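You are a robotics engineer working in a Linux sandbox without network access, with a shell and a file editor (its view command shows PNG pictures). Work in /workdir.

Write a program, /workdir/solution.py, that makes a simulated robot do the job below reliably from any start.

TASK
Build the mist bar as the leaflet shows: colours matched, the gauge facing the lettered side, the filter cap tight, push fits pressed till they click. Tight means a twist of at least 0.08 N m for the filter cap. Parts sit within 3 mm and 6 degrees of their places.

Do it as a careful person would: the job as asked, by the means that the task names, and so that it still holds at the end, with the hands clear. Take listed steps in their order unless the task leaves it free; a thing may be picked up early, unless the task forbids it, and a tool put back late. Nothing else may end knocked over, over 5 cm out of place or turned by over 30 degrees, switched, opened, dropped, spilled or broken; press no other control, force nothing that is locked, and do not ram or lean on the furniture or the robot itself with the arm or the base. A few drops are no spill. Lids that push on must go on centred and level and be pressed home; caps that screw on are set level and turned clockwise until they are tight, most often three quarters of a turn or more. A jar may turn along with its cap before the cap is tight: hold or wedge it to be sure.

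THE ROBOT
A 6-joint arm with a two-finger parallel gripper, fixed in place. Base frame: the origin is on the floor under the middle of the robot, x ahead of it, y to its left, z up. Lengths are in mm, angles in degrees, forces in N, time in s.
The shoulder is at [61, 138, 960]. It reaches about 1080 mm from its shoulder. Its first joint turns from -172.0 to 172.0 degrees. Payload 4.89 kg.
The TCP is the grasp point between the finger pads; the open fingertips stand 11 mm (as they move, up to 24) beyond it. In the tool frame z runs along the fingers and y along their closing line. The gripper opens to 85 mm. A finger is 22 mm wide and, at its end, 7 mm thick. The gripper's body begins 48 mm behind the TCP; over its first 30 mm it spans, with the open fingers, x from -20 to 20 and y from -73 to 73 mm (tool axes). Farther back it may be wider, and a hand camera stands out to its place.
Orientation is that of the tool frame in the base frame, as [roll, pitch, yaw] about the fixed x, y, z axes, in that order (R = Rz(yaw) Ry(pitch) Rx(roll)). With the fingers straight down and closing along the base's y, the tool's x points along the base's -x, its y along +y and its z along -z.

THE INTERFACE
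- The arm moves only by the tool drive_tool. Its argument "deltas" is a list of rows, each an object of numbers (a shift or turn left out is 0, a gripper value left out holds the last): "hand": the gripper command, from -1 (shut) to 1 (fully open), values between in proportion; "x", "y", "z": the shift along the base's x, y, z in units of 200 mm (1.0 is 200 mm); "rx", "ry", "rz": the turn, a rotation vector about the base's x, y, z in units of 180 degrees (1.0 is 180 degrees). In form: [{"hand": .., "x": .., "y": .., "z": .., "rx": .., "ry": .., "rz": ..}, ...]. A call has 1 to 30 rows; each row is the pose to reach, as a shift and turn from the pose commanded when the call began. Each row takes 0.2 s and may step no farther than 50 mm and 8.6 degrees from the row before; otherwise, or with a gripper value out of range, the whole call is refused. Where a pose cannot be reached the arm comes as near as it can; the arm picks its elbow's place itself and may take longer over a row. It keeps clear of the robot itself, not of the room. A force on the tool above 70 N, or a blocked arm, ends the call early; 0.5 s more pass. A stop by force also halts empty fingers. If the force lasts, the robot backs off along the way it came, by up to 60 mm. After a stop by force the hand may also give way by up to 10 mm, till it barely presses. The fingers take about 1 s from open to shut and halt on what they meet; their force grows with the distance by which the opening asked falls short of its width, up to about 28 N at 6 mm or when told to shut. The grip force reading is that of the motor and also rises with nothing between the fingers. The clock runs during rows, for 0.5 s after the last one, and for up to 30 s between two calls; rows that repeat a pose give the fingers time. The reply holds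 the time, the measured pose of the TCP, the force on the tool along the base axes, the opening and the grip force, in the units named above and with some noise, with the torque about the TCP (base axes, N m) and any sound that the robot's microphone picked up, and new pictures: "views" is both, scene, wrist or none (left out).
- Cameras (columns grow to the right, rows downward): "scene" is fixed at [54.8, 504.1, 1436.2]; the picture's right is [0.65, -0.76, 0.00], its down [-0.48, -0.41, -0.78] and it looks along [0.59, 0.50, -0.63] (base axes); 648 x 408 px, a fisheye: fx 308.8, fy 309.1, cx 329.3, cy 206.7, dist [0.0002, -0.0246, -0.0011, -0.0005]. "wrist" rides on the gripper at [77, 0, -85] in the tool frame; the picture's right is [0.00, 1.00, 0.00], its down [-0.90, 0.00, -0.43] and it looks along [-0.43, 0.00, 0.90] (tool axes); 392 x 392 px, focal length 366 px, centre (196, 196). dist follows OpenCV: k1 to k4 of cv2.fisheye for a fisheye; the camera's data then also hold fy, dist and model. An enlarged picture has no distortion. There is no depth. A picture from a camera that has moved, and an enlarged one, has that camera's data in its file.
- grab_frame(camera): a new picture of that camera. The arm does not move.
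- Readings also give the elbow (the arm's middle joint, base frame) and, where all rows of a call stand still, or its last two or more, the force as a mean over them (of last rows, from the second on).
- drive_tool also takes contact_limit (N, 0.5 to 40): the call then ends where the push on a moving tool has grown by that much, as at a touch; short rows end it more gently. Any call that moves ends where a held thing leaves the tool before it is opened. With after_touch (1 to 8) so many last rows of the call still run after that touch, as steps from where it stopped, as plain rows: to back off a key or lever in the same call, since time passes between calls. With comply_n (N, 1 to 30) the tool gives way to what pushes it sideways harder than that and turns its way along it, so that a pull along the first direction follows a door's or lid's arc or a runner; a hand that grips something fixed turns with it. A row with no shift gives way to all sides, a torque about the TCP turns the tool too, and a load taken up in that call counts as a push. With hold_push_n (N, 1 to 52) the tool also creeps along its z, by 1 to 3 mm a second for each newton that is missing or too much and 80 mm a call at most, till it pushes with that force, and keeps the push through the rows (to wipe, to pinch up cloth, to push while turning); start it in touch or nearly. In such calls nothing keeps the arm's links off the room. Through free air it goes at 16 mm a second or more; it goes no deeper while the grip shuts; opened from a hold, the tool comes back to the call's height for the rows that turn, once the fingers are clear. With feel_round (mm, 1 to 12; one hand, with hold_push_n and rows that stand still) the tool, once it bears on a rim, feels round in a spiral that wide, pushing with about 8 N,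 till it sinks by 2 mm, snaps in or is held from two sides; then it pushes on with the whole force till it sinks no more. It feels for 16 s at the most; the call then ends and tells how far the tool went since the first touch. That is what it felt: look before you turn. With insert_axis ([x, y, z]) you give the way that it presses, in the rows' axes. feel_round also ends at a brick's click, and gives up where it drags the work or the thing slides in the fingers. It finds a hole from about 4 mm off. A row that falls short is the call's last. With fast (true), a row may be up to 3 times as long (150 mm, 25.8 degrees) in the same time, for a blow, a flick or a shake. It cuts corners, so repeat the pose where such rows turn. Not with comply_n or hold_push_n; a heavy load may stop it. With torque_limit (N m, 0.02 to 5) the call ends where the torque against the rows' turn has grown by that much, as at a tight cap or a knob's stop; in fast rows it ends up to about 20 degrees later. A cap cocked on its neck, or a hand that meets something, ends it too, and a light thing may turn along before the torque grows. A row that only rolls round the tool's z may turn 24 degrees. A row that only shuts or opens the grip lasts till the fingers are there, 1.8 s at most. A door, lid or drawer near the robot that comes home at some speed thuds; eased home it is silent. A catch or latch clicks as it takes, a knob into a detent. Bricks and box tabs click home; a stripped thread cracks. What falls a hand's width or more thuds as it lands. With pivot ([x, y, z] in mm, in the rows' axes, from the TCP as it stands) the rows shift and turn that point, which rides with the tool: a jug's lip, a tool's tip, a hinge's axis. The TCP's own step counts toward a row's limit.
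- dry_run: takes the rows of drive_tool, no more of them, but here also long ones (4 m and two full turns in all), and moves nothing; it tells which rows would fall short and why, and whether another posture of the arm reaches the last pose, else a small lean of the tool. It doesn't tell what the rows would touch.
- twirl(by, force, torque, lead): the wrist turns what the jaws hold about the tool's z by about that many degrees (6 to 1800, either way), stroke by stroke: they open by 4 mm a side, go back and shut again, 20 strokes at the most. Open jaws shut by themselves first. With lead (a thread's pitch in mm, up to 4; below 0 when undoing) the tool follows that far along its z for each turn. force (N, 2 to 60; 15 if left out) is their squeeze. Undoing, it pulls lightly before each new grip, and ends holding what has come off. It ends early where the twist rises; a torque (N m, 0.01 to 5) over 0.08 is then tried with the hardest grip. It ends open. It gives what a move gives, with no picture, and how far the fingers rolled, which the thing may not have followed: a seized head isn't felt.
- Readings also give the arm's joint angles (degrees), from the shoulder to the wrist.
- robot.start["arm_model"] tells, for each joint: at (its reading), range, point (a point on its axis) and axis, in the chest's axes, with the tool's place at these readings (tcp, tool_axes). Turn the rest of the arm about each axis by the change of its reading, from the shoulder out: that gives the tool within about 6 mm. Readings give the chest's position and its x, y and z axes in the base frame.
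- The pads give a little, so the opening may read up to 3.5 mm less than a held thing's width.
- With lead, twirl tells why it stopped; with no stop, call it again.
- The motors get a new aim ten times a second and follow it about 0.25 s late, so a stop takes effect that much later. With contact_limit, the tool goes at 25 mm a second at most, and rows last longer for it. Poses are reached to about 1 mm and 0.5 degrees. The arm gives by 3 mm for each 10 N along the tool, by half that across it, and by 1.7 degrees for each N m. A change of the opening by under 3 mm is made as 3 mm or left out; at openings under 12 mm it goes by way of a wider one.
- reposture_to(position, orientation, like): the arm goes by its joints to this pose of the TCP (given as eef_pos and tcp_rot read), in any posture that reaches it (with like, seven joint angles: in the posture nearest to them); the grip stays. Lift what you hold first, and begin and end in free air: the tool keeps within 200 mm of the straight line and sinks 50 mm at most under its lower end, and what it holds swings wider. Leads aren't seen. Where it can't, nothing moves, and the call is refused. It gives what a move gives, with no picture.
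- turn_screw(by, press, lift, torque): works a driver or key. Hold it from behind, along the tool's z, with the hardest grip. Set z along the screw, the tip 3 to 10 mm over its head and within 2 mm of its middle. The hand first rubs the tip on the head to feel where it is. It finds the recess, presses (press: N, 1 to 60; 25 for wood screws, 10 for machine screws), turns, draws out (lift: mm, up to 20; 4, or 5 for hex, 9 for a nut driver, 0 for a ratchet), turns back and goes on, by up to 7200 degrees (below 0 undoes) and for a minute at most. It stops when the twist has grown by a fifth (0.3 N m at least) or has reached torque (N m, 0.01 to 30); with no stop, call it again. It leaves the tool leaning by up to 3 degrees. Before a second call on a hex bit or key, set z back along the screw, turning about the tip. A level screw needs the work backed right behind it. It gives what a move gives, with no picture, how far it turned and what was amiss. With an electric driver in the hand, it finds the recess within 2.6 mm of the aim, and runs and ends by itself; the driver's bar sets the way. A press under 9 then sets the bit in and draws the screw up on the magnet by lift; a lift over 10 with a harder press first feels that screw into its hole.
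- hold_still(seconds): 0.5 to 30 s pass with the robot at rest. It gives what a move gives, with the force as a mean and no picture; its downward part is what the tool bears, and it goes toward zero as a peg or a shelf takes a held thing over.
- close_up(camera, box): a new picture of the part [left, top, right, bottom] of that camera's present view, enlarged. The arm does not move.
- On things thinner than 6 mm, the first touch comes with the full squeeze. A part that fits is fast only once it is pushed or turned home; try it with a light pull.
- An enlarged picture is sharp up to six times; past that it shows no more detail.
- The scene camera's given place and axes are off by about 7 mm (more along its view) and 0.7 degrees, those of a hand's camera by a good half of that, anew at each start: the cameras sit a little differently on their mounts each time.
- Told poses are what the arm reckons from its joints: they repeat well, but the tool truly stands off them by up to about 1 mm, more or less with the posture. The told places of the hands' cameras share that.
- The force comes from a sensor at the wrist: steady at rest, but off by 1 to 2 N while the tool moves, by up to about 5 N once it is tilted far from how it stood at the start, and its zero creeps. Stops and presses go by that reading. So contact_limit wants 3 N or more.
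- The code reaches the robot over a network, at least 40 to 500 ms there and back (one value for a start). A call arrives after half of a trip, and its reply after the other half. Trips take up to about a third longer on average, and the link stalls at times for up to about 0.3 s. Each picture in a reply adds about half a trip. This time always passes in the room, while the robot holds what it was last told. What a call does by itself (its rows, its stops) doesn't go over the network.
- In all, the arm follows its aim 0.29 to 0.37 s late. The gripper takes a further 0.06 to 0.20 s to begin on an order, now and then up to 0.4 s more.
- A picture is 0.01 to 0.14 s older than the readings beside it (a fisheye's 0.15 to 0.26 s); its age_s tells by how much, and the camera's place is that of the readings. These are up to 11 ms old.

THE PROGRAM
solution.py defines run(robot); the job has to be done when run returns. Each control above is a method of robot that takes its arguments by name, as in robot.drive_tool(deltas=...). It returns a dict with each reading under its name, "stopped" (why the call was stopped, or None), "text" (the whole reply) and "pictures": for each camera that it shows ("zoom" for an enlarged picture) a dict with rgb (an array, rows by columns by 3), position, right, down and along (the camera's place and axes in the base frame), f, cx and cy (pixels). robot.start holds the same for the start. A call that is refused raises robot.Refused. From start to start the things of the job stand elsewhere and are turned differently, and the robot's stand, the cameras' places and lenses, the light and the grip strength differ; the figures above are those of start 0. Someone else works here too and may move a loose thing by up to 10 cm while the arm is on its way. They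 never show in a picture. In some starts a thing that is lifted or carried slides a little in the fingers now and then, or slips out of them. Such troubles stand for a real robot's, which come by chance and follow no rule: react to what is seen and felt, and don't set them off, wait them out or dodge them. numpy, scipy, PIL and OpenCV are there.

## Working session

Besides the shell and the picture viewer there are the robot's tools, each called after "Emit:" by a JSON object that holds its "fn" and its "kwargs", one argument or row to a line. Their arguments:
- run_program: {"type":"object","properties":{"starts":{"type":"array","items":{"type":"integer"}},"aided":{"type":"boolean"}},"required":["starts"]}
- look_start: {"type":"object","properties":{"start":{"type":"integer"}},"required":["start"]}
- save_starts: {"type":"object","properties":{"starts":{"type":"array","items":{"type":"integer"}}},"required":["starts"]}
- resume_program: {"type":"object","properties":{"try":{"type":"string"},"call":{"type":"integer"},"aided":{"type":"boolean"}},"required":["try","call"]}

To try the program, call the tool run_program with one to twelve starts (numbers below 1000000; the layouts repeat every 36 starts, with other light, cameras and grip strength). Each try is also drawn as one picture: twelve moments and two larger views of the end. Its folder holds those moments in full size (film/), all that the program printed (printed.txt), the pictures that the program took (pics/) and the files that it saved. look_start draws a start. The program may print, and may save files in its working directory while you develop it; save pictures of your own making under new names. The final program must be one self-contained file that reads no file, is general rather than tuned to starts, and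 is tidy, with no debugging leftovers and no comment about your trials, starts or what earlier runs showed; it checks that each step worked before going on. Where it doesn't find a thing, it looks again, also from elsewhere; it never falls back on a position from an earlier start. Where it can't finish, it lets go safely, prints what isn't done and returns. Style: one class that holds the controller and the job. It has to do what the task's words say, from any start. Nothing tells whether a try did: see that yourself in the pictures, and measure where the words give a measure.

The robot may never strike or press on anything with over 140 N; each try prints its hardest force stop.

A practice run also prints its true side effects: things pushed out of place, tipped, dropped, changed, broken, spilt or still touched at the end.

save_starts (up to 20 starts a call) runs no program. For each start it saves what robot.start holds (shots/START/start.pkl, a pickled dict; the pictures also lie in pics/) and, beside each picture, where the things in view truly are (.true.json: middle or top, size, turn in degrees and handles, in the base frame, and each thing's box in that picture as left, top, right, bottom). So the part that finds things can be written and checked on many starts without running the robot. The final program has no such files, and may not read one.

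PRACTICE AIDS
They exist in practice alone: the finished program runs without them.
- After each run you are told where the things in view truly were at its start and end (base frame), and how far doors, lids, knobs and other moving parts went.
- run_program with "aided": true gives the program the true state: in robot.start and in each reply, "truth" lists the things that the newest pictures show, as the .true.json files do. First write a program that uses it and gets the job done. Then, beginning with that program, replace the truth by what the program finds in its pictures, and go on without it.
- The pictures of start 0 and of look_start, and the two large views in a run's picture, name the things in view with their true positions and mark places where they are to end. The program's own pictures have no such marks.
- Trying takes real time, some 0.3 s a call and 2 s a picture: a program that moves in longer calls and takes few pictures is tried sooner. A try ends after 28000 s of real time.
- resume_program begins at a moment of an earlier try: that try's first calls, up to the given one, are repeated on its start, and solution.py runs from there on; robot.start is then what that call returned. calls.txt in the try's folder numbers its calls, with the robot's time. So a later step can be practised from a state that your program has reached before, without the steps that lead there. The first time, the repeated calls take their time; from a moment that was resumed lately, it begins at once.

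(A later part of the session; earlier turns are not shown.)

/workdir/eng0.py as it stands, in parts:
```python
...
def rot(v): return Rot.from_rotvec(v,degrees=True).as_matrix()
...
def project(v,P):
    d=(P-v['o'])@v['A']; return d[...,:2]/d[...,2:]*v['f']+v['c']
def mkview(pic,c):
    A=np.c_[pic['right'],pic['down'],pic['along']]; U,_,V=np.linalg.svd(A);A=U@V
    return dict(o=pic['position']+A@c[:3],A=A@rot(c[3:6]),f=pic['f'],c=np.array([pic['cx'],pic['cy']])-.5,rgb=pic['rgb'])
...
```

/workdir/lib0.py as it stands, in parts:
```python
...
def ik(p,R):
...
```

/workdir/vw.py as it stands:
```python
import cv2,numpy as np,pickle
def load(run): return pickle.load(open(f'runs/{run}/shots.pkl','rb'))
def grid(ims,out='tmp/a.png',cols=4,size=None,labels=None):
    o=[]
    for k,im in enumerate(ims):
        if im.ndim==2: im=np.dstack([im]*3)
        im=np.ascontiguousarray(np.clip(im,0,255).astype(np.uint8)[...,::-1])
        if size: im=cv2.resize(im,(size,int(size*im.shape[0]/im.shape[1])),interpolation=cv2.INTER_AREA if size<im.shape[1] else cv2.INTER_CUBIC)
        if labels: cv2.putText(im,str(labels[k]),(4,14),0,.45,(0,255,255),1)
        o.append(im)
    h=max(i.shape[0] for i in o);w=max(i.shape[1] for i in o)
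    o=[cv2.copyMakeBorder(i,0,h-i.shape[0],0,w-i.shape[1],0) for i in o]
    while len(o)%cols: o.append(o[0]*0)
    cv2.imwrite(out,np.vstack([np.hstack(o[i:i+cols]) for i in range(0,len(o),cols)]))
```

View /workdir/start0/pics/000_scene.png

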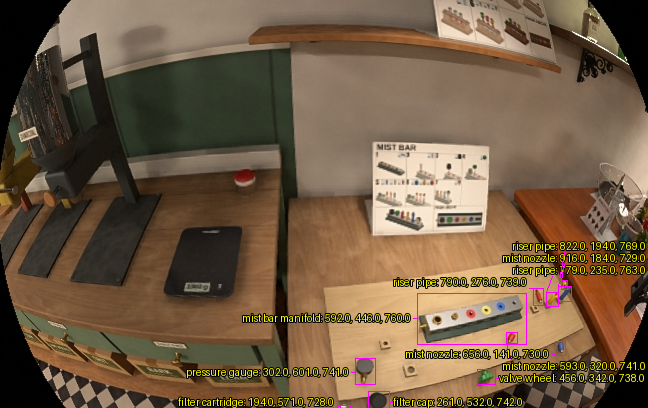

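```bash
cd /workdir; cat survey.py; python3 survey.py | head -120; ls runs; cat solution.py | head -60
```

```text
import json,pickle,numpy as np
for s in range(36):
    T={}
    a=json.load(open(f'shots/{s}/pics/000_scene.true.json'))['things']
    d=pickle.load(open(f'shots/{s}/start.pkl','rb'))
    m=[t for t in a if 'manifold' in t['name']][0]
    c=np.array(m['centre']);y=np.radians(m['yaw'])
    R=np.array([[np.cos(y),np.sin(y),0],[-np.sin(y),np.cos(y),0],[0,0,1]])
    c[2]=m['foot_top_z'][0]
    out=[]
    for t in a:
        if t is m: continue
        p=R@(np.array(t['centre'])-c)
        n={'filter cartridge':'F','riser pipe':'R%d'%t['size'][2],'mist nozzle':'N','filter cap':'C','valve wheel':'W','pressure gauge':'G'}.get(t['name'],t['name'])
        out.append(f"{n}({p[0]:.0f},{p[1]:.0f},{p[2]:.0f} t{t['tilt']})")
    print(s,c,m['yaw'],[int(x) for x in m['size']],len(a),' '.join(out))
0 [592. 446. 732.] -43.0 [321, 80, 56] 11 F(-376,-180,-4 t90) R51(261,11,7 t90) N(87,-91,9 t90) R63(281,-27,31 t0) N(416,29,-3 t90) R75(340,-27,37 t0) N(255,-179,-2 t90) C(-301,-163,10 t26) W(-29,-169,6 t90) G(-318,-84,9 t90)
1 [598. 546. 732.] -43.0 [321, 80, 56] 11 F(-359,-65,22 t0) R51(268,-58,7 t90) N(282,-185,-2 t90) R63(281,-23,31 t0) N(229,-119,10 t90) R75(341,-23,37 t0) N(300,-103,10 t90) C(-219,-169,9 t24) W(-84,-117,11 t0) G(-203,-2,9 t90)
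2 [521. 494. 732.] -45.0 [321, 80, 56] 12 F(-206,-175,10 t0) R51(307,-57,7 t90) N(327,78,9 t90) R63(281,-25,31 t0) N(375,-55,9 t90) R75(342,-25,37 t0) N(57,74,9 t90) C(-259,-58,15 t0) W(-87,84,11 t0) G(27,-74,9 t90) mist bar board(6,10,0 t0)
3 [627. 665. 732.] 139.0 [321, 80, 56] 11 F(-15,131,22 t0) R51(-303,91,7 t90) N(-192,-102,9 t90) R63(-277,52,31 t0) N(-200,78,9 t90) R75(-337,53,37 t0) N(-138,133,9 t90) C(155,116,15 t0) W(51,-128,11 t0) G(368,129,9 t90)
4 [663. 423. 732.] -45.0 [321, 80, 56] 11 F(-344,-123,22 t0) R51(309,15,7 t90) N(168,135,9 t90) R63(281,-25,31 t0) N(422,-100,-3 t90) R75(340,-25,37 t0) N(264,95,9 t90) C(36,-100,15 t0) W(-276,78,11 t0) G(-164,-76,9 t90)
5 [595. 453. 732.] -56.0 [321, 80, 56] 11 F(-259,8,22 t0) R51(278,9,7 t90) N(314,-89,-3 t90) R63(292,61,31 t0) N(341,-48,10 t90) R75(351,72,37 t0) N(90,206,9 t90) C(-301,-101,15 t0) W(58,145,11 t0) G(-3,-133,5 t99)
6 [583. 423. 732.] -45.0 [321, 80, 56] 11 F(-196,36,22 t0) R51(292,22,7 t90) N(247,-173,-3 t90) R63(280,-27,31 t0) N(280,95,10 t90) R75(341,-27,37 t0) N(356,-70,10 t90) C(-93,112,15 t0) W(6,-94,11 t0) G(-152,-145,9 t90)
7 [635. 621. 732.] -44.0 [321, 80, 56] 11 F(14,-174,-4 t90) R51(324,3,7 t90) N(140,-200,-3 t90) R63(280,-27,31 t0) N(310,-151,9 t90) R75(340,-27,37 t0) N(-28,-188,-3 t90) C(-320,-24,15 t0) W(-12,99,11 t0) G(-205,64,9 t90)
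8 [545. 516. 732.] 158.0 [321, 80, 56] 12 F(182,-142,22 t0) R51(-240,114,7 t90) N(-313,120,9 t90) R63(-278,182,31 t0) N(-179,247,9 t90) R75(-333,207,37 t0) N(-20,180,9 t90) C(234,2,15 t0) W(-203,-79,0 t5) G(176,87,9 t90) mist bar board(-44,34,0 t0)
9 [644. 439. 732.] 139.0 [321, 80, 56] 5 R75(-358,34,37 t0) C(112,-130,15 t0) W(50,115,11 t0) G(216,-138,9 t90)
10 [509. 577. 732.] -54.0 [321, 80, 56] 11 F(-209,-256,10 t0) R51(298,36,7 t90) N(171,160,9 t90) R63(342,-6,31 t0) N(355,111,9 t90) R75(400,5,37 t0) N(432,-22,9 t90) C(-253,-200,15 t0) W(25,-201,0 t5) G(104,-149,9 t90)
11 [627. 459. 732.] -45.0 [321, 80, 56] 11 F(-328,-65,22 t0) R51(212,-48,7 t90) N(123,115,9 t90) R63(281,-25,31 t0) N(-62,-176,-3 t90) R75(342,-25,37 t0) N(109,-168,-3 t90) C(-214,116,15 t0) W(-66,202,-1 t0) G(-138,-71,9 t90)
12 [676. 533. 732.] -52.0 [321, 80, 56] 10 F(-217,-22,22 t0) N(68,-197,-3 t90) R63(298,-15,31 t0) N(196,87,9 t90) R75(357,-11,37 t0) N(77,-82,9 t90) C(-269,13,15 t0) W(-183,96,11 t0) G(-329,-55,9 t90)
13 [543. 538. 732.] -42.0 [321, 80, 56] 10 F(-230,33,22 t0) R51(317,-76,7 t90) R63(281,-23,31 t0) N(428,-117,-3 t90) R75(342,-22,37 t0) N(41,-111,9 t90) C(-263,-133,15 t0) W(-161,151,11 t0) G(7,74,9 t90)
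14 [578. 518. 732.] -45.0 [321, 80, 56] 12 F(-326,-125,22 t0) R51(258,-67,7 t90) N(299,50,9 t90) R63(281,-25,31 t0) N(129,-163,-3 t90) R75(341,-25,37 t0) N(332,-90,9 t90) C(-258,-172,3 t0) W(-123,112,11 t0) G(-153,-161,5 t92) mist bar board(6,10,0 t0)
15 [521. 505. 732.] 138.0 [321, 80, 56] 12 F(181,111,22 t0) R51(-321,-33,7 t90) N(-209,-158,9 t90) R63(-284,23,31 t0) N(145,71,10 t90) R75(-344,27,37 t0) N(-246,-105,10 t90) C(219,8,15 t0) W(118,-170,11 t0) G(281,132,0 t104) mist bar board(-13,-30,0 t0)
16 [513. 490. 732.] -46.0 [321, 80, 56] 10 F(-294,-82,22 t0) R51(252,7,7 t90) N(391,-48,9 t90) R63(280,-25,31 t0) R75(341,-24,37 t0) N(198,-126,9 t90) C(-74,115,15 t0) W(26,-161,0 t4) G(-149,122,9 t90)
17 [576. 581. 732.] -68.0 [321, 80, 56] 11 F(167,-116,-4 t90) R51(261,59,7 t90) N(68,-121,9 t90) R63(289,96,31 t0) N(265,-86,-3 t90) R75(345,119,37 t0) N(206,19,9 t90) C(-249,-74,15 t0) W(261,199,11 t0) G(-205,-257,9 t90)
18 [628. 550. 732.] 96.0 [321, 80, 56] 11 F(-154,149,22 t0) R51(-267,-76,7 t90) N(-185,-117,9 t90) R63(-286,-116,31 t0) N(-309,72,-3 t90) R75(-333,-153,37 t0) N(-378,-217,-3 t90) C(150,325,15 t0) W(-224,-211,11 t0) G(-63,181,9 t90)
19 [705. 495. 732.] -48.0 [321, 80, 56] 11 F(-200,-146,22 t0) R51(241,-34,7 t90) N(378,-137,9 t90) R63(280,-25,31 t0) N(180,-192,-3 t90) R75(340,-25,37 t0) N(149,-74,9 t90) C(-268,-227,3 t0) W(-32,114,11 t0) G(-284,78,9 t90)
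20 [639. 477. 732.] -45.0 [321, 80, 56] 11 F(-235,80,22 t0) R51(317,-54,7 t90) N(227,-193,-3 t90) R63(280,-25,31 t0) N(334,23,9 t90) R75(339,-25,37 t0) N(419,-161,-3 t90) C(-292,-54,15 t0) W(96,137,11 t0) G(-8,-104,9 t90)
21 [715. 558. 732.] -47.0 [321, 80, 56] 11 F(-362,-57,22 t0) R51(244,-31,7 t90) N(177,158,9 t90) R63(280,-23,31 t0) N(9,-167,-3 t90) R75(340,-23,37 t0) N(203,-66,9 t90) C(-191,-139,15 t0) W(-291,-39,11 t0) G(-190,-0,9 t90)
22 [639. 401. 732.] -145.0 [321, 80, 56] 12 F(-27,-341,22 t0) R51(-29,196,7 t90) N(-159,92,9 t90) R63(-48,226,31 t0) N(-231,-18,-3 t90) R75(-58,286,37 t0) N(-202,167,9 t90) C(164,-164,10 t25) W(-148,-213,11 t0) G(-13,-176,9 t90) mist bar board(-35,-50,0 t0)
23 [664. 412. 732.] -44.0 [321, 80, 56] 11 F(-194,132,22 t0) R51(304,-60,7 t90) R63(280,-23,31 t0) N(187,79,9 t90) R75(340,-23,37 t0) N(65,-99,9 t90) C(-318,-9,15 t0) W(-134,-150,11 t0) G(-7,-68,9 t90) mist bar board(5,11,0 t0)
24 [626. 488. 732.] -31.0 [321, 80, 56] 12 F(-70,-96,22 t0) R51(242,-98,7 t90) N(423,-110,-3 t90) R63(295,-68,31 t0) N(56,-153,-3 t90) R75(353,-82,37 t0) N(-84,-125,-3 t90) C(-358,-61,6 t89) W(288,104,11 t0) G(-82,165,9 t90) mist bar board(37,32,0 t0)
25 [592. 426. 732.] -45.0 [321, 80, 56] 11 F(78,-187,10 t0) R51(254,-59,7 t90) N(124,-185,-3 t90) R63(281,-25,31 t0) N(192,73,9 t90) R75(340,-25,37 t0) N(132,112,9 t90) C(-105,-168,9 t23) W(44,150,11 t0) G(-156,-180,-3 t90)
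26 [744. 416. 732.] 136.0 [321, 80, 56] 11 F(-90,86,22 t0) R51(-227,-26,7 t90) N(-137,132,9 t90) R63(-245,21,31 t0) N(-326,83,9 t90) R75(-304,20,37 t0) N(-278,125,9 t90) C(399,109,15 t0) W(-173,-156,11 t0) G(39,-81,9 t90)
27 [509. 546. 732.] -37.0 [321, 80, 56] 11 F(-403,-78,22 t0) R51(279,7,7 t90) N(190,151,9 t90) R63(267,-43,31 t0) N(17,98,9 t90) R75(328,-50,37 t0) N(59,-120,9 t90) C(-200,43,15 t0) W(-131,-111,11 t0) G(-11,-98,9 t90)
28 [612. 490. 732.] 136.0 [321, 80, 56] 10 R51(-285,-69,7 t90) N(-316,-106,9 t90) R63(-288,-4,31 t0) N(-260,-163,9 t90) R75(-348,-2,37 t0) N(-218,-119,9 t90) C(285,-83,15 t0) W(-131,-112,11 t0) G(210,-144,9 t90)
29 [655. 439. 732.] -24.0 [321, 80, 56] 10 F(21,-142,22 t0) R51(288,-96,7 t90) N(201,-206,9 t90) R63(267,-135,31 t0) R75(322,-156,37 t0) N(64,-231,-3 t90) C(-338,-72,3 t0) W(238,50,11 t0) G(-266,39,9 t90)
30 [666. 572. 732.] 20.0 [321, 80, 56] 11 F(-223,17,22 t0) R51(4,-287,7 t90) N(-39,-201,9 t90) R63(24,-246,31 t0) N(-271,8,-3 t90) R75(49,-301,37 t0) N(-79,-403,-3 t90) C(-85,198,15 t0) W(-183,-124,4 t55) G(-223,114,9 t90)
31 [667. 615. 732.] -47.0 [321, 80, 56] 11 F(-277,-175,-4 t90) R51(249,-48,7 t90) N(211,-208,-3 t90) R63(280,-23,31 t0) N(-102,-229,-3 t90) R75(340,-22,37 t0) N(84,78,10 t90) C(-172,-116,15 t0) W(254,79,11 t0) G(-385,-132,10 t116)
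32 [693. 448. 732.] 151.0 [321, 80, 56] 11 F(160,-152,22 t0) R51(-231,166,7 t90) N(38,181,-3 t90) R63(-264,128,31 t0) N(-46,143,9 t90) R75(-322,146,37 t0) N(-276,217,9 t90) C(254,16,15 t0) W(-150,-92,11 t0) G(185,-71,9 t90)
33 [635. 537. 732.] -45.0 [321, 80, 56] 11 F(-240,-83,22 t0) R51(221,-24,25 t0) N(84,77,9 t90) R63(281,-25,31 t0) N(44,92,9 t90) R75(341,-24,37 t0) N(95,-115,9 t90) C(-69,-168,9 t25) W(158,130,11 t0) G(-218,-7,9 t90)
34 [548. 407. 732.] -65.0 [321, 80, 56] 11 F(-158,77,22 t0) R51(191,118,7 t90) N(113,190,9 t90) R63(256,116,31 t0) N(241,211,9 t90) R75(311,137,37 t0) N(398,20,-3 t90) C(-276,24,15 t0) W(-218,117,11 t0) G(-232,-194,9 t90)
35 [672. 396. 732.] -47.0 [321, 80, 56] 10 F(-197,-6,22 t0) R51(231,5,7 t90) N(230,108,9 t90) R63(280,-26,31 t0) N(-61,75,9 t90) R75(340,-26,37 t0) C(-356,-140,15 t0) W(306,60,11 t0) G(-296,-12,9 t90)
002_start1
004_start0
005_start0
006_start0
006_start41
006_start60
006_start66
007_start0
008_start0
009_start0
010_start0
import numpy as np, pickle, time
from scipy.spatial.transform import Rotation as Rot
def rot(v): return Rot.from_rotvec(v,degrees=True).as_matrix()
def tool_R(yaw, tilt=0.0, roll=0.0):
    "tool x (camera side) points to azimuth yaw; tilt>0: camera high"
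    a=np.radians(yaw)
    x=np.array([np.cos(a),np.sin(a),0]);z=np.array([0,0,-1.]);y=np.cross(z,x)
    return np.c_[x,y,z]@rot([0,tilt,0])@rot([roll,0,0])
O=np.array([60,0,960.])
def ik(p,R):
    W=p-242*R[:,2]-O; rho=np.hypot(W[0],W[1])
    if rho<200: return None
    q1=np.arctan2(W[1],W[0])-np.arcsin(134/rho)
    B=rot([0,0,-np.degrees(q1)]); W=B@W; z=B@R[:,2]; x=B@R[:,0]
    q6=np.arccos(np.clip(z[1],-1,1)); ph=np.arctan2(-z[0],-z[2])
    e=np.array([np.cos(ph),0,-np.sin(ph)])
    q7=np.arctan2(x@np.cross(z,-e),x@-e)
    P=W-100*e; d=np.hypot(P[0],P[2]); c=(d*d-425**2-392**2)/(2*425*392)
    if abs(c)>1: return None
    q4=np.arccos(c); q2=np.arctan2(P[0],P[2])-np.arctan2(392*np.sin(q4),425+392*c)
    return np.degrees([q1,q2,q4,q2+q4-ph,q6,q7])
def fkR(q):
    return rot([0,0,q[0]])@rot([0,q[1]+q[2]-q[3],0])@rot([90-q[4],0,0])@rot([0,0,-q[5]])@np.diag([-1.,1,-1])
def ok(p,R):
    q=ik(p,R)
    return q is not None and 15<q[2]<150 and 20<q[4]<160 and abs(q[5])<170
class Arm:
    def __init__(s,robot):
        s.r=robot; s.last=robot.start; s.sync(); s.hand=1.0; s.shots=[]
    def meas(s):
        return np.array(s.last['eef_pos'],float),Rot.from_euler('xyz',s.last['tcp_rot'],degrees=True).as_matrix()
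    def sync(s): s.p,s.R=s.meas()
    def run(s,poses,**kw):
        while poses:
            part,poses=poses[:30],poses[30:]
            rows=[]
            for p,R in part:
                d=(p-s.p)/200; rv=Rot.from_matrix(R@s.R.T).as_rotvec(degrees=True)/180
                rows.append(dict(hand=s.hand,x=d[0],y=d[1],z=d[2],rx=rv[0],ry=rv[1],rz=rv[2]))
            s.last=s.r.drive_tool(deltas=rows,**kw)
            if s.last['stopped'] or 'out of reach' in s.last['text']:
                s.sync(); break
            s.p,s.R=part[-1]
        return s.last
    def go(s,p,R=None,hand=None,step=45.,astep=8.,hold=0,**kw):
        p=np.array(p,float); R=s.R if R is None else R
        if hand is not None: s.hand=hand
        q0,q1=ik(s.p,s.R),ik(p,R)
        n=1
        while True:
            if np.allclose(R,s.R,atol=1e-6): P=[(s.p+(p-s.p)*i/n,R) for i in range(n+1)]
            else: P=[(s.p+(p-s.p)*i/n,fkR(q0+(q1-q0)*i/n)) for i in range(n+1)]
            if all(np.linalg.norm(a[0]-b[0])<=step and np.degrees(Rot.from_matrix(a[1]@b[1].T).magnitude())<=astep for a,b in zip(P,P[1:])): break
            n+=1
        return s.run(P[1:]+[P[-1]]*hold,**kw)
    def pose_for(s,pt,dist,R):
        al=R@np.array([-0.43,0,0.903]); c=np.array(pt)-al*dist
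        return c-R@np.array([77,0,-85.])
    def shot(s,tag,box=None,cam='wrist'):
        r=s.r.close_up(camera=cam,box=[float(b) for b in box]) if box is not None else s.r.grab_frame(camera=cam)
```

```bash
cd /workdir; python3 - <<'E'
from vw import *
ims=[];lab=[]
for s in (0,41,60,66):
    S=load(f'006_start{s}')
    print(s,[(p['tag']) for p in S])
    for p in S:
        if p['tag']=='over': ims.append(p['rgb']);lab.append(str(s))
print(S[0]['all'])
grid(ims,cols=4,labels=lab)
E
```

```text
0 ['over', 'over', 'over', 'cal', 'calz', 'cal', 'calz', 'cal', 'calz', 'cal', 'calz', 'cal', 'calz', 'cal', 'calz', 'cal', 'calz', 'cal', 'calz', 'cal', 'calz', 'cal', 'calz', 'part:filter cartridge', 'part:filter cartridge', 'part:riser pipe', 'part:riser pipe', 'part:mist nozzle', 'part:mist nozzle', 'part:riser pipe', 'part:riser pipe', 'part:mist nozzle', 'part:mist nozzle', 'part:riser pipe', 'part:riser pipe', 'part:mist nozzle', 'part:mist nozzle', 'part:filter cap', 'part:filter cap', 'part:valve wheel', 'part:valve wheel', 'part:pressure gauge', 'part:pressure gauge']
41 ['over', 'over', 'over', 'cal', 'calz', 'cal', 'calz', 'cal', 'calz', 'cal', 'calz', 'cal', 'calz', 'cal', 'calz', 'cal', 'calz', 'cal', 'calz', 'cal', 'calz', 'cal', 'calz', 'part:filter cartridge', 'part:filter cartridge', 'part:riser pipe', 'part:riser pipe', 'part:mist nozzle', 'part:mist nozzle', 'part:riser pipe', 'part:riser pipe', 'part:mist nozzle', 'part:mist nozzle', 'part:riser pipe', 'part:riser pipe', 'part:mist nozzle', 'part:mist nozzle', 'part:filter cap', 'part:filter cap', 'part:valve wheel', 'part:valve wheel', 'part:pressure gauge', 'part:pressure gauge']
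60 ['over', 'over', 'over', 'cal', 'calz', 'cal', 'calz', 'cal', 'calz', 'cal', 'calz', 'cal', 'calz', 'cal', 'calz', 'cal', 'calz', 'cal', 'calz', 'cal', 'calz', 'part:filter cartridge', 'part:filter cartridge', 'part:riser pipe', 'part:riser pipe', 'part:riser pipe', 'part:riser pipe', 'part:mist nozzle', 'part:mist nozzle', 'part:riser pipe', 'part:riser pipe', 'part:mist nozzle', 'part:mist nozzle', 'part:filter cap', 'part:filter cap', 'part:valve wheel', 'part:valve wheel', 'part:pressure gauge', 'part:pressure gauge', 'part:mist nozzle', 'part:mist nozzle']
66 ['over', 'over', 'over', 'cal', 'calz', 'cal', 'calz', 'cal', 'calz', 'cal', 'calz', 'cal', 'calz', 'cal', 'calz', 'cal', 'calz', 'cal', 'calz', 'part:filter cartridge', 'part:filter cartridge', 'part:mist nozzle', 'part:mist nozzle', 'part:riser pipe', 'part:riser pipe', 'part:filter cap', 'part:filter cap', 'part:valve wheel', 'part:valve wheel', 'part:pressure gauge', 'part:pressure gauge', 'part:riser pipe', 'part:riser pipe', 'part:mist nozzle', 'part:mist nozzle', 'part:riser pipe', 'part:riser pipe', 'part:mist nozzle', 'part:mist nozzle']
[{'name': 'mist bar manifold', 'centre': [666.0, 572.0, 760.0], 'size': [321.0, 80.0, 56.0], 'yaw': 20.0, 'tilt': 0, 'foot_top_z': [732.0, 788.0]}, {'name': 'filter cartridge', 'centre': [450.0, 512.0, 754.0], 'size': [16.0, 16.0, 44.0], 'yaw': -1.0, 'tilt': 0, 'foot_top_z': [732.0, 776.0]}, {'name': 'mist nozzle', 'centre': [409.0, 487.0, 729.0], 'size': [19.0, 19.0, 26.0], 'yaw': 1.0, 'tilt': 90, 'foot_top_z': [720.0, 739.0]}, {'name': 'riser pipe', 'centre': [815.0, 306.0, 769.0], 'size': [15.0, 15.0, 75.0], 'yaw': -45.0, 'tilt': 0, 'foot_top_z': [732.0, 807.0]}, {'name': 'filter cap', 'centre': [518.0, 729.0, 747.0], 'size': [36.0, 36.0, 31.0], 'yaw': -29.0, 'tilt':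 0, 'foot_top_z': [732.0, 763.0]}, {'name': 'valve wheel', 'centre': [536.0, 393.0, 736.0], 'size': [38.0, 38.0, 22.0], 'yaw': 143.0, 'tilt': 55, 'foot_top_z': [711.0, 761.0]}, {'name': 'pressure gauge', 'centre': [417.0, 603.0, 741.0], 'size': [40.0, 18.0, 63.0], 'yaw': -104.0, 'tilt': 90, 'foot_top_z': [732.0, 750.0]}, {'name': 'riser pipe', 'centre': [768.0, 304.0, 739.0], 'size': [15.0, 15.0, 51.0], 'yaw': 109.0, 'tilt': 90, 'foot_top_z': [732.0, 747.0]}, {'name': 'mist nozzle', 'centre': [698.0, 370.0, 741.0], 'size': [19.0, 19.0, 26.0], 'yaw': 54.0, 'tilt': 90, 'foot_top_z': [732.0, 751.0]}, {'name': 'riser pipe', 'centre': [773.0, 349.0, 763.0], 'size': [15.0, 15.0, 63.0], 'yaw': -45.0, 'tilt': 0, 'foot_top_z': [732.0, 795.0]}, {'name': 'mist nozzle', 'centre': [730.0, 166.0, 729.0], 'size': [19.0, 19.0, 26.0], 'yaw': 10.0, 'tilt': 90, 'foot_top_z': [720.0, 739.0]}]
```

View /workdir/tmp/a.png

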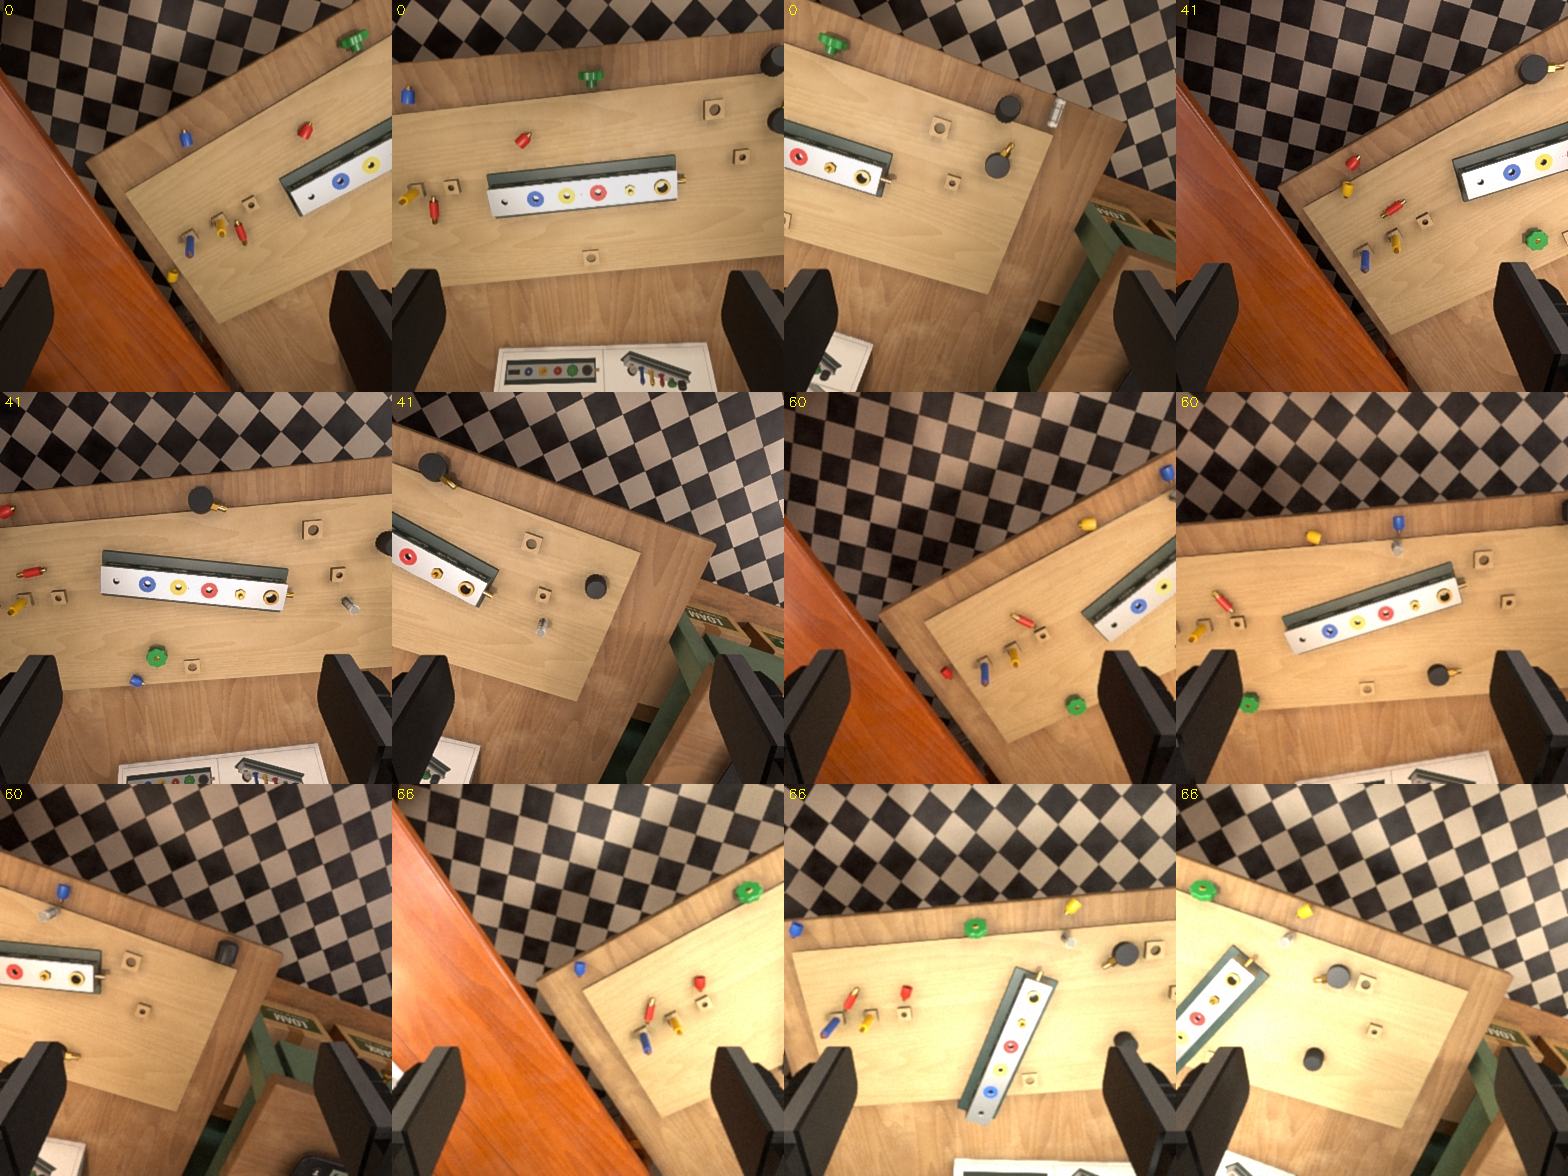

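```bash
cd /workdir; python3 - <<'E'
from vw import *
ims=[];lab=[]
for s in (41,66):
    S=load(f'006_start{s}')
    for p in S:
        if p['tag'].startswith('part'): ims.append(p['rgb']);lab.append(str(s)+' f%.0f'%p['f'])
grid(ims,out='tmp/b.png',cols=8,size=220,labels=lab)
E
```

```text
(no output)
```

View /workdir/tmp/b.png

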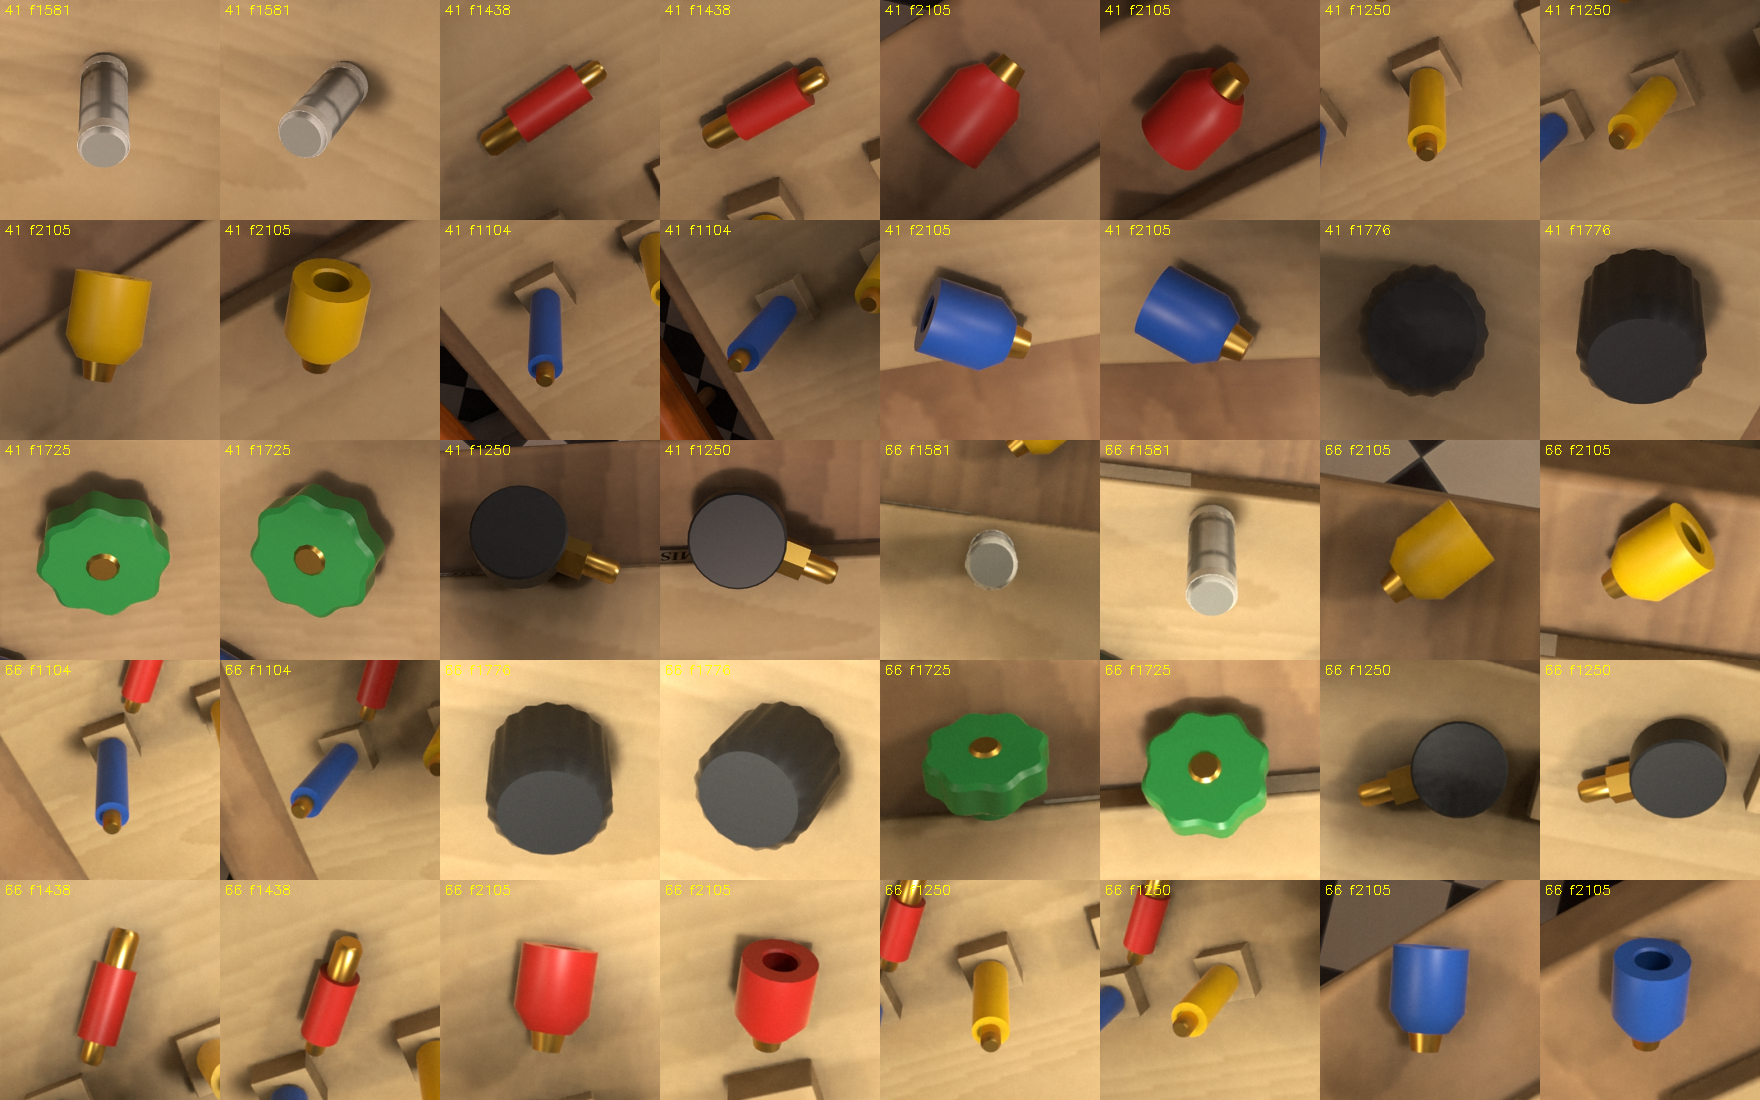

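```bash
cd /workdir
python3 - <<'E'
from eng0 import *
from vw import *
def ortho(v,org,yaw,z,x0,x1,y0,y1,res):
    xs,ys=np.meshgrid(np.arange(x0,x1,res),np.arange(y1,y0,-res)); P=np.dstack([xs,ys,0*xs])@rot([0,0,yaw]).T+[org[0],org[1],z]
    uv=project(v,P).astype(np.float32); im=cv2.remap(v['rgb'],uv[...,0],uv[...,1],cv2.INTER_CUBIC)
    for gx in range(x0,x1,10):
        u=int((gx-x0)/res); cv2.line(im,(u,0),(u,8),(0,255,255),1)
        if gx%20==0: cv2.putText(im,str(gx),(u-10,20),0,.35,(0,255,255))
    for gy in range(y0,y1,10):
        u=int((y1-gy)/res); cv2.line(im,(0,u),(8,u),(0,255,255),1); cv2.putText(im,str(gy),(10,u+4),0,.35,(0,255,255))
    return im
ims=[]
S=load('006_start41'); x=pickle.load(open('tmp/cal41.pkl','rb')); print(x)
org=x[:3]
for p in [p for p in S if p['tag']=='cal'][:3]:
    v=mkview(p,x[6:12]); print(((v['o']-org)@rot([0,0,x[3]])).round())
    ims.append(ortho(v,org,x[3],org[2],-190,190,-50,50,.25))
grid(ims,cols=1)
E
```

```text
[ 5.97508496e+02  4.48352835e+02  7.70300141e+02 -5.63420321e+01
  4.99687222e+01  1.37877990e+01  2.62813392e+00 -8.61075035e-01
  1.17228291e-01 -2.68438652e-01 -1.73308414e-01  3.15613324e-01
 -1.05106803e-08]
[ -8.  -4. 303.]
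[  15. -198.  199.]
[ 93.  -8. 265.]
```

View /workdir/tmp/a.png

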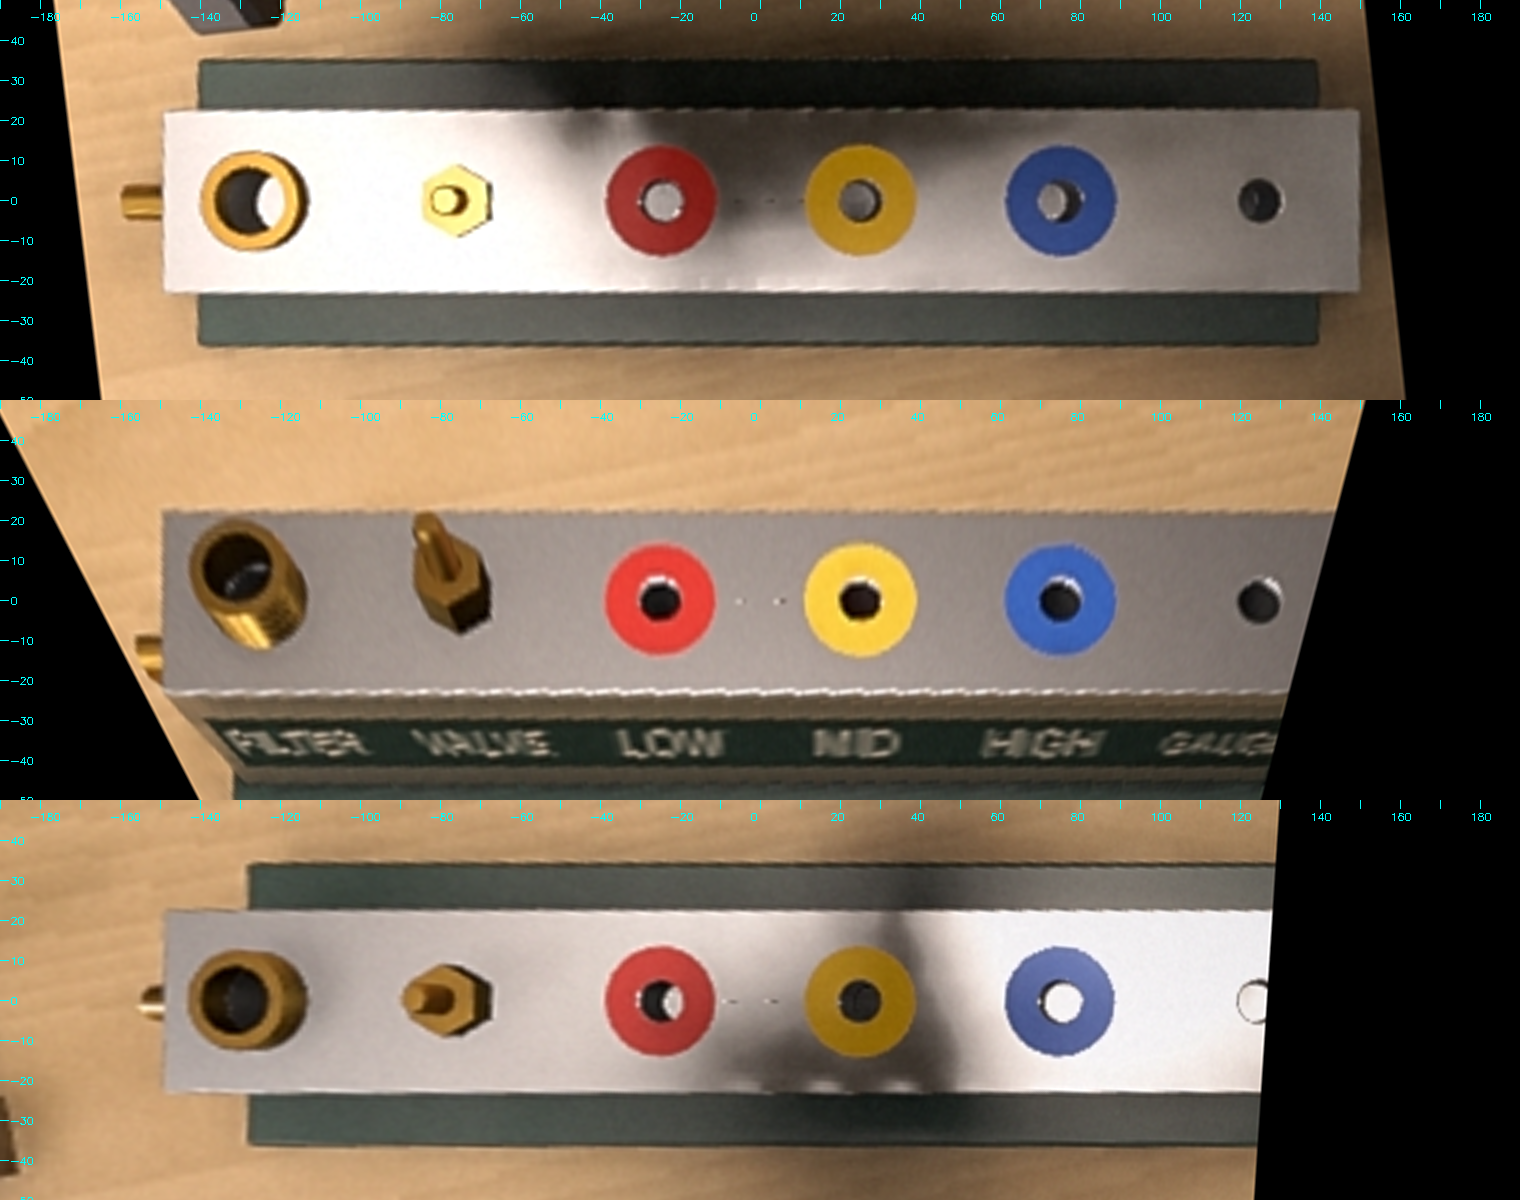

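```bash
cd /workdir; python3 - <<'E'
import json,pickle,numpy as np
from lib0 import *
for s in range(36):
    d=pickle.load(open(f'shots/{s}/start.pkl','rb'))
    if s==0: print(d.keys()); print(d['arm_model'])
    a=json.load(open(f'shots/{s}/pics/000_scene.true.json'))['things']
    R=Rot.from_euler('xyz',d['tcp_rot'],degrees=True).as_matrix()
    q=ik(np.array(d['eef_pos']),R)
    j=d['joint angles']
    rho=[(int(np.hypot(t['centre'][0]-60,t['centre'][1])),t['name'][:6],t['tilt']) for t in a]
    az=[np.degrees(np.arctan2(t['centre'][1],t['centre'][0]-60)) for t in a]
    print(s,d['chest position'],np.round(q-np.array(j)[[0,1,3,4,5,6]],0),'M',[r[0] for r in rho if r[1]=='mist b'][0],min(rho),max(rho),int(min(az)),int(max(az)))
E
```

```text
dict_keys(['stopped', 'text', 'clock', 'eef_pos', 'tcp_rot', 'contact_force', 'moment', 'finger_gap', 'grasp_force', 'joint angles', 'elbow', 'chest position', 'chest axes', 'pictures', 'arm_model'])
{'at': [-0.5, -6.23, 0.0, 104.07, 97.83, 90.02, -0.52], 'range': [[-170.0, 170.0], [-95.0, 112.0], [0.0, 0.0], [2.0, 164.0], [-66.0, 273.0], [-170.0, 170.0], [-175.0, 175.0]], 'point': [[60.0, 0.0, 0.0], [61.2, 138.0, 0.0], [61.2, 138.0, 0.0], [14.0, 7.4, 422.5], [402.3, 4.0, 369.0], [403.4, 131.0, 369.0], [503.4, 130.1, 268.9]], 'axis': [[0.0, 0.0, 1.0], [0.0087, 1.0, 0.0], [0.0, 0.0, 0.0], [0.0087, 1.0, 0.0], [-0.0087, -1.0, 0.0], [-1.0, 0.0087, 0.0003], [-0.0003, -0.0004, -1.0]], 'slides': [False, False, False, False, False, False, False], 'tcp': [503.3, 130.1, 126.9], 'tool_axes': [[-1.0, -0.0004, 0.0003], [-0.0004, 1.0, -0.0004], [-0.0003, -0.0004, -1.0]]}
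0 [-0.1, -0.1, 959.9] [-0. -0.  0.  0.  0. -0.] M 694 (523, 'valve ', 90) (875, 'mist n', 90) 12 76
1 [0.1, -0.0, 959.9] [-0. -0.  0.  0. -0.  0.] M 766 (629, 'filter', 24) (827, 'riser ', 0) 19 72
2 [-0.0, 0.1, 960.0] [ 0.  0.  0. -0.  0. -0.] M 675 (550, 'filter', 0) (812, 'mist n', 90) 15 69
3 [-0.1, -0.1, 960.1] [-0. -0. -0.  0.  0. -0.] M 873 (742, 'filter', 0) (1003, 'valve ', 0) 27 75
4 [-0.0, -0.1, 959.9] [ 0.  0. -0. -0.  0.  0.] M 736 (640, 'filter', 0) (909, 'mist n', 90) 3 64
5 [0.2, 0.1, 960.1] [ 0.  0. -0. -0.  0. -0.] M 701 (569, 'pressu', 99) (902, 'mist n', 90) 11 66
6 [0.0, -0.0, 959.9] [-0. -0.  0.  0.  0.  0.] M 672 (530, 'pressu', 90) (840, 'mist n', 90) 9 55
7 [-0.2, -0.2, 960.1] [-0.  0.  0.  0.  0. -0.] M 846 (657, 'mist n', 90) (945, 'valve ', 0) 23 68
8 [-0.0, -0.1, 959.9] [ 0. -0. -0.  0.  0.  0.] M 708 (554, 'mist n', 90) (870, 'valve ', 5) 15 66
9 [-0.1, 0.0, 960.0] [0. 0. 0. 0. 0. 0.] M 730 (608, 'valve ', 0) (854, 'pressu', 90) 12 53
10 [0.0, -0.2, 959.9] [ 0.  0. -0. -0.  0.  0.] M 731 (531, 'valve ', 5) (863, 'mist n', 90) 17 78
11 [-0.1, -0.1, 960.0] [ 0. -0. -0. -0.  0. -0.] M 729 (549, 'mist n', 90) (927, 'valve ', 0) 14 65
12 [-0.1, 0.0, 960.0] [-0.  0.  0.  0.  0. -0.] M 814 (617, 'mist n', 90) (936, 'valve ', 0) 16 63
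13 [0.1, -0.0, 960.0] [-0.  0.  0. -0.  0. -0.] M 723 (613, 'mist n', 90) (888, 'valve ', 0) 12 72
14 [-0.1, -0.0, 959.9] [ 0. -0.  0.  0. -0.  0.] M 732 (583, 'mist n', 90) (853, 'valve ', 0) 17 73
15 [-0.1, -0.0, 960.0] [0. 0. 0. 0. 0. 0.] M 683 (599, 'filter', 0) (868, 'mist n', 90) 20 74
16 [0.0, -0.1, 960.2] [-0. -0.  0.  0. -0. -0.] M 667 (504, 'valve ', 4) (809, 'pressu', 90) 14 73
17 [0.1, 0.2, 960.1] [ 0.  0. -0.  0.  0.  0.] M 777 (607, 'filter', 90) (898, 'valve ', 0) 22 73
18 [0.1, 0.1, 960.0] [-0.  0.  0. -0.  0.  0.] M 790 (578, 'mist n', 90) (873, 'valve ', 0) 13 70
19 [-0.1, 0.0, 960.2] [-0. -0.  0.  0. -0. -0.] M 813 (618, 'filter', 0) (924, 'valve ', 0) 8 61
20 [0.1, -0.1, 960.0] [ 0.  0. -0. -0.  0. -0.] M 750 (629, 'mist n', 90) (899, 'valve ', 0) 5 62
21 [0.0, -0.1, 960.1] [-0. -0. -0. -0.  0. -0.] M 860 (693, 'mist n', 90) (1039, 'mist n', 90) 18 64
22 [-0.1, -0.2, 960.1] [ 0. -0.  0. -0.  0. -0.] M 704 (563, 'filter', 25) (935, 'mist n', 90) 14 59
23 [-0.1, 0.0, 960.0] [-0.  0.  0. -0. -0. -0.] M 731 (565, 'valve ', 0) (862, 'mist n', 90) 10 59
24 [-0.0, 0.3, 960.0] [ 0.  0. -0. -0. -0.  0.] M 747 (603, 'mist n', 90) (966, 'valve ', 0) 11 69
25 [0.1, -0.1, 960.1] [-0.  0.  0.  0. -0.  0.] M 681 (503, 'pressu', 90) (835, 'valve ', 0) 12 54
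26 [0.2, 0.1, 960.0] [ 0.  0. -0. -0.  0. -0.] M 800 (693, 'filter', 0) (1003, 'valve ', 0) 8 62
27 [0.1, -0.0, 959.9] [-0.  0. -0. -0.  0. -0.] M 706 (593, 'mist n', 90) (885, 'mist n', 90) 24 83
28 [-0.2, -0.0, 960.0] [ 0.  0.  0. -0. -0.  0.] M 738 (738, 'mist b', 0) (953, 'mist n', 90) 17 61
29 [0.1, -0.0, 960.1] [0. 0. 0. 0. 0. 0.] M 739 (571, 'filter', 0) (918, 'valve ', 0) 11 63
30 [-0.1, 0.1, 960.0] [ 0. -0.  0.  0.  0.  0.] M 833 (599, 'mist n', 90) (860, 'filter', 0) 13 59
31 [-0.1, -0.1, 960.1] [ 0.  0. -0. -0.  0.  0.] M 864 (648, 'mist n', 90) (967, 'valve ', 0) 23 72
32 [-0.0, 0.0, 960.1] [ 0.  0. -0. -0. -0. -0.] M 775 (597, 'mist n', 90) (928, 'valve ', 0) 9 54
33 [-0.0, 0.1, 959.9] [ 0.  0.  0.  0.  0. -0.] M 786 (620, 'filter', 25) (934, 'valve ', 0) 19 61
34 [0.1, -0.1, 959.9] [ 0.  0. -0.  0.  0.  0.] M 635 (576, 'pressu', 90) (829, 'mist n', 90) 4 68
35 [0.0, 0.1, 960.1] [-0.  0. -0. -0.  0. -0.] M 728 (621, 'filter', 0) (900, 'mist n', 90) 8 64
```

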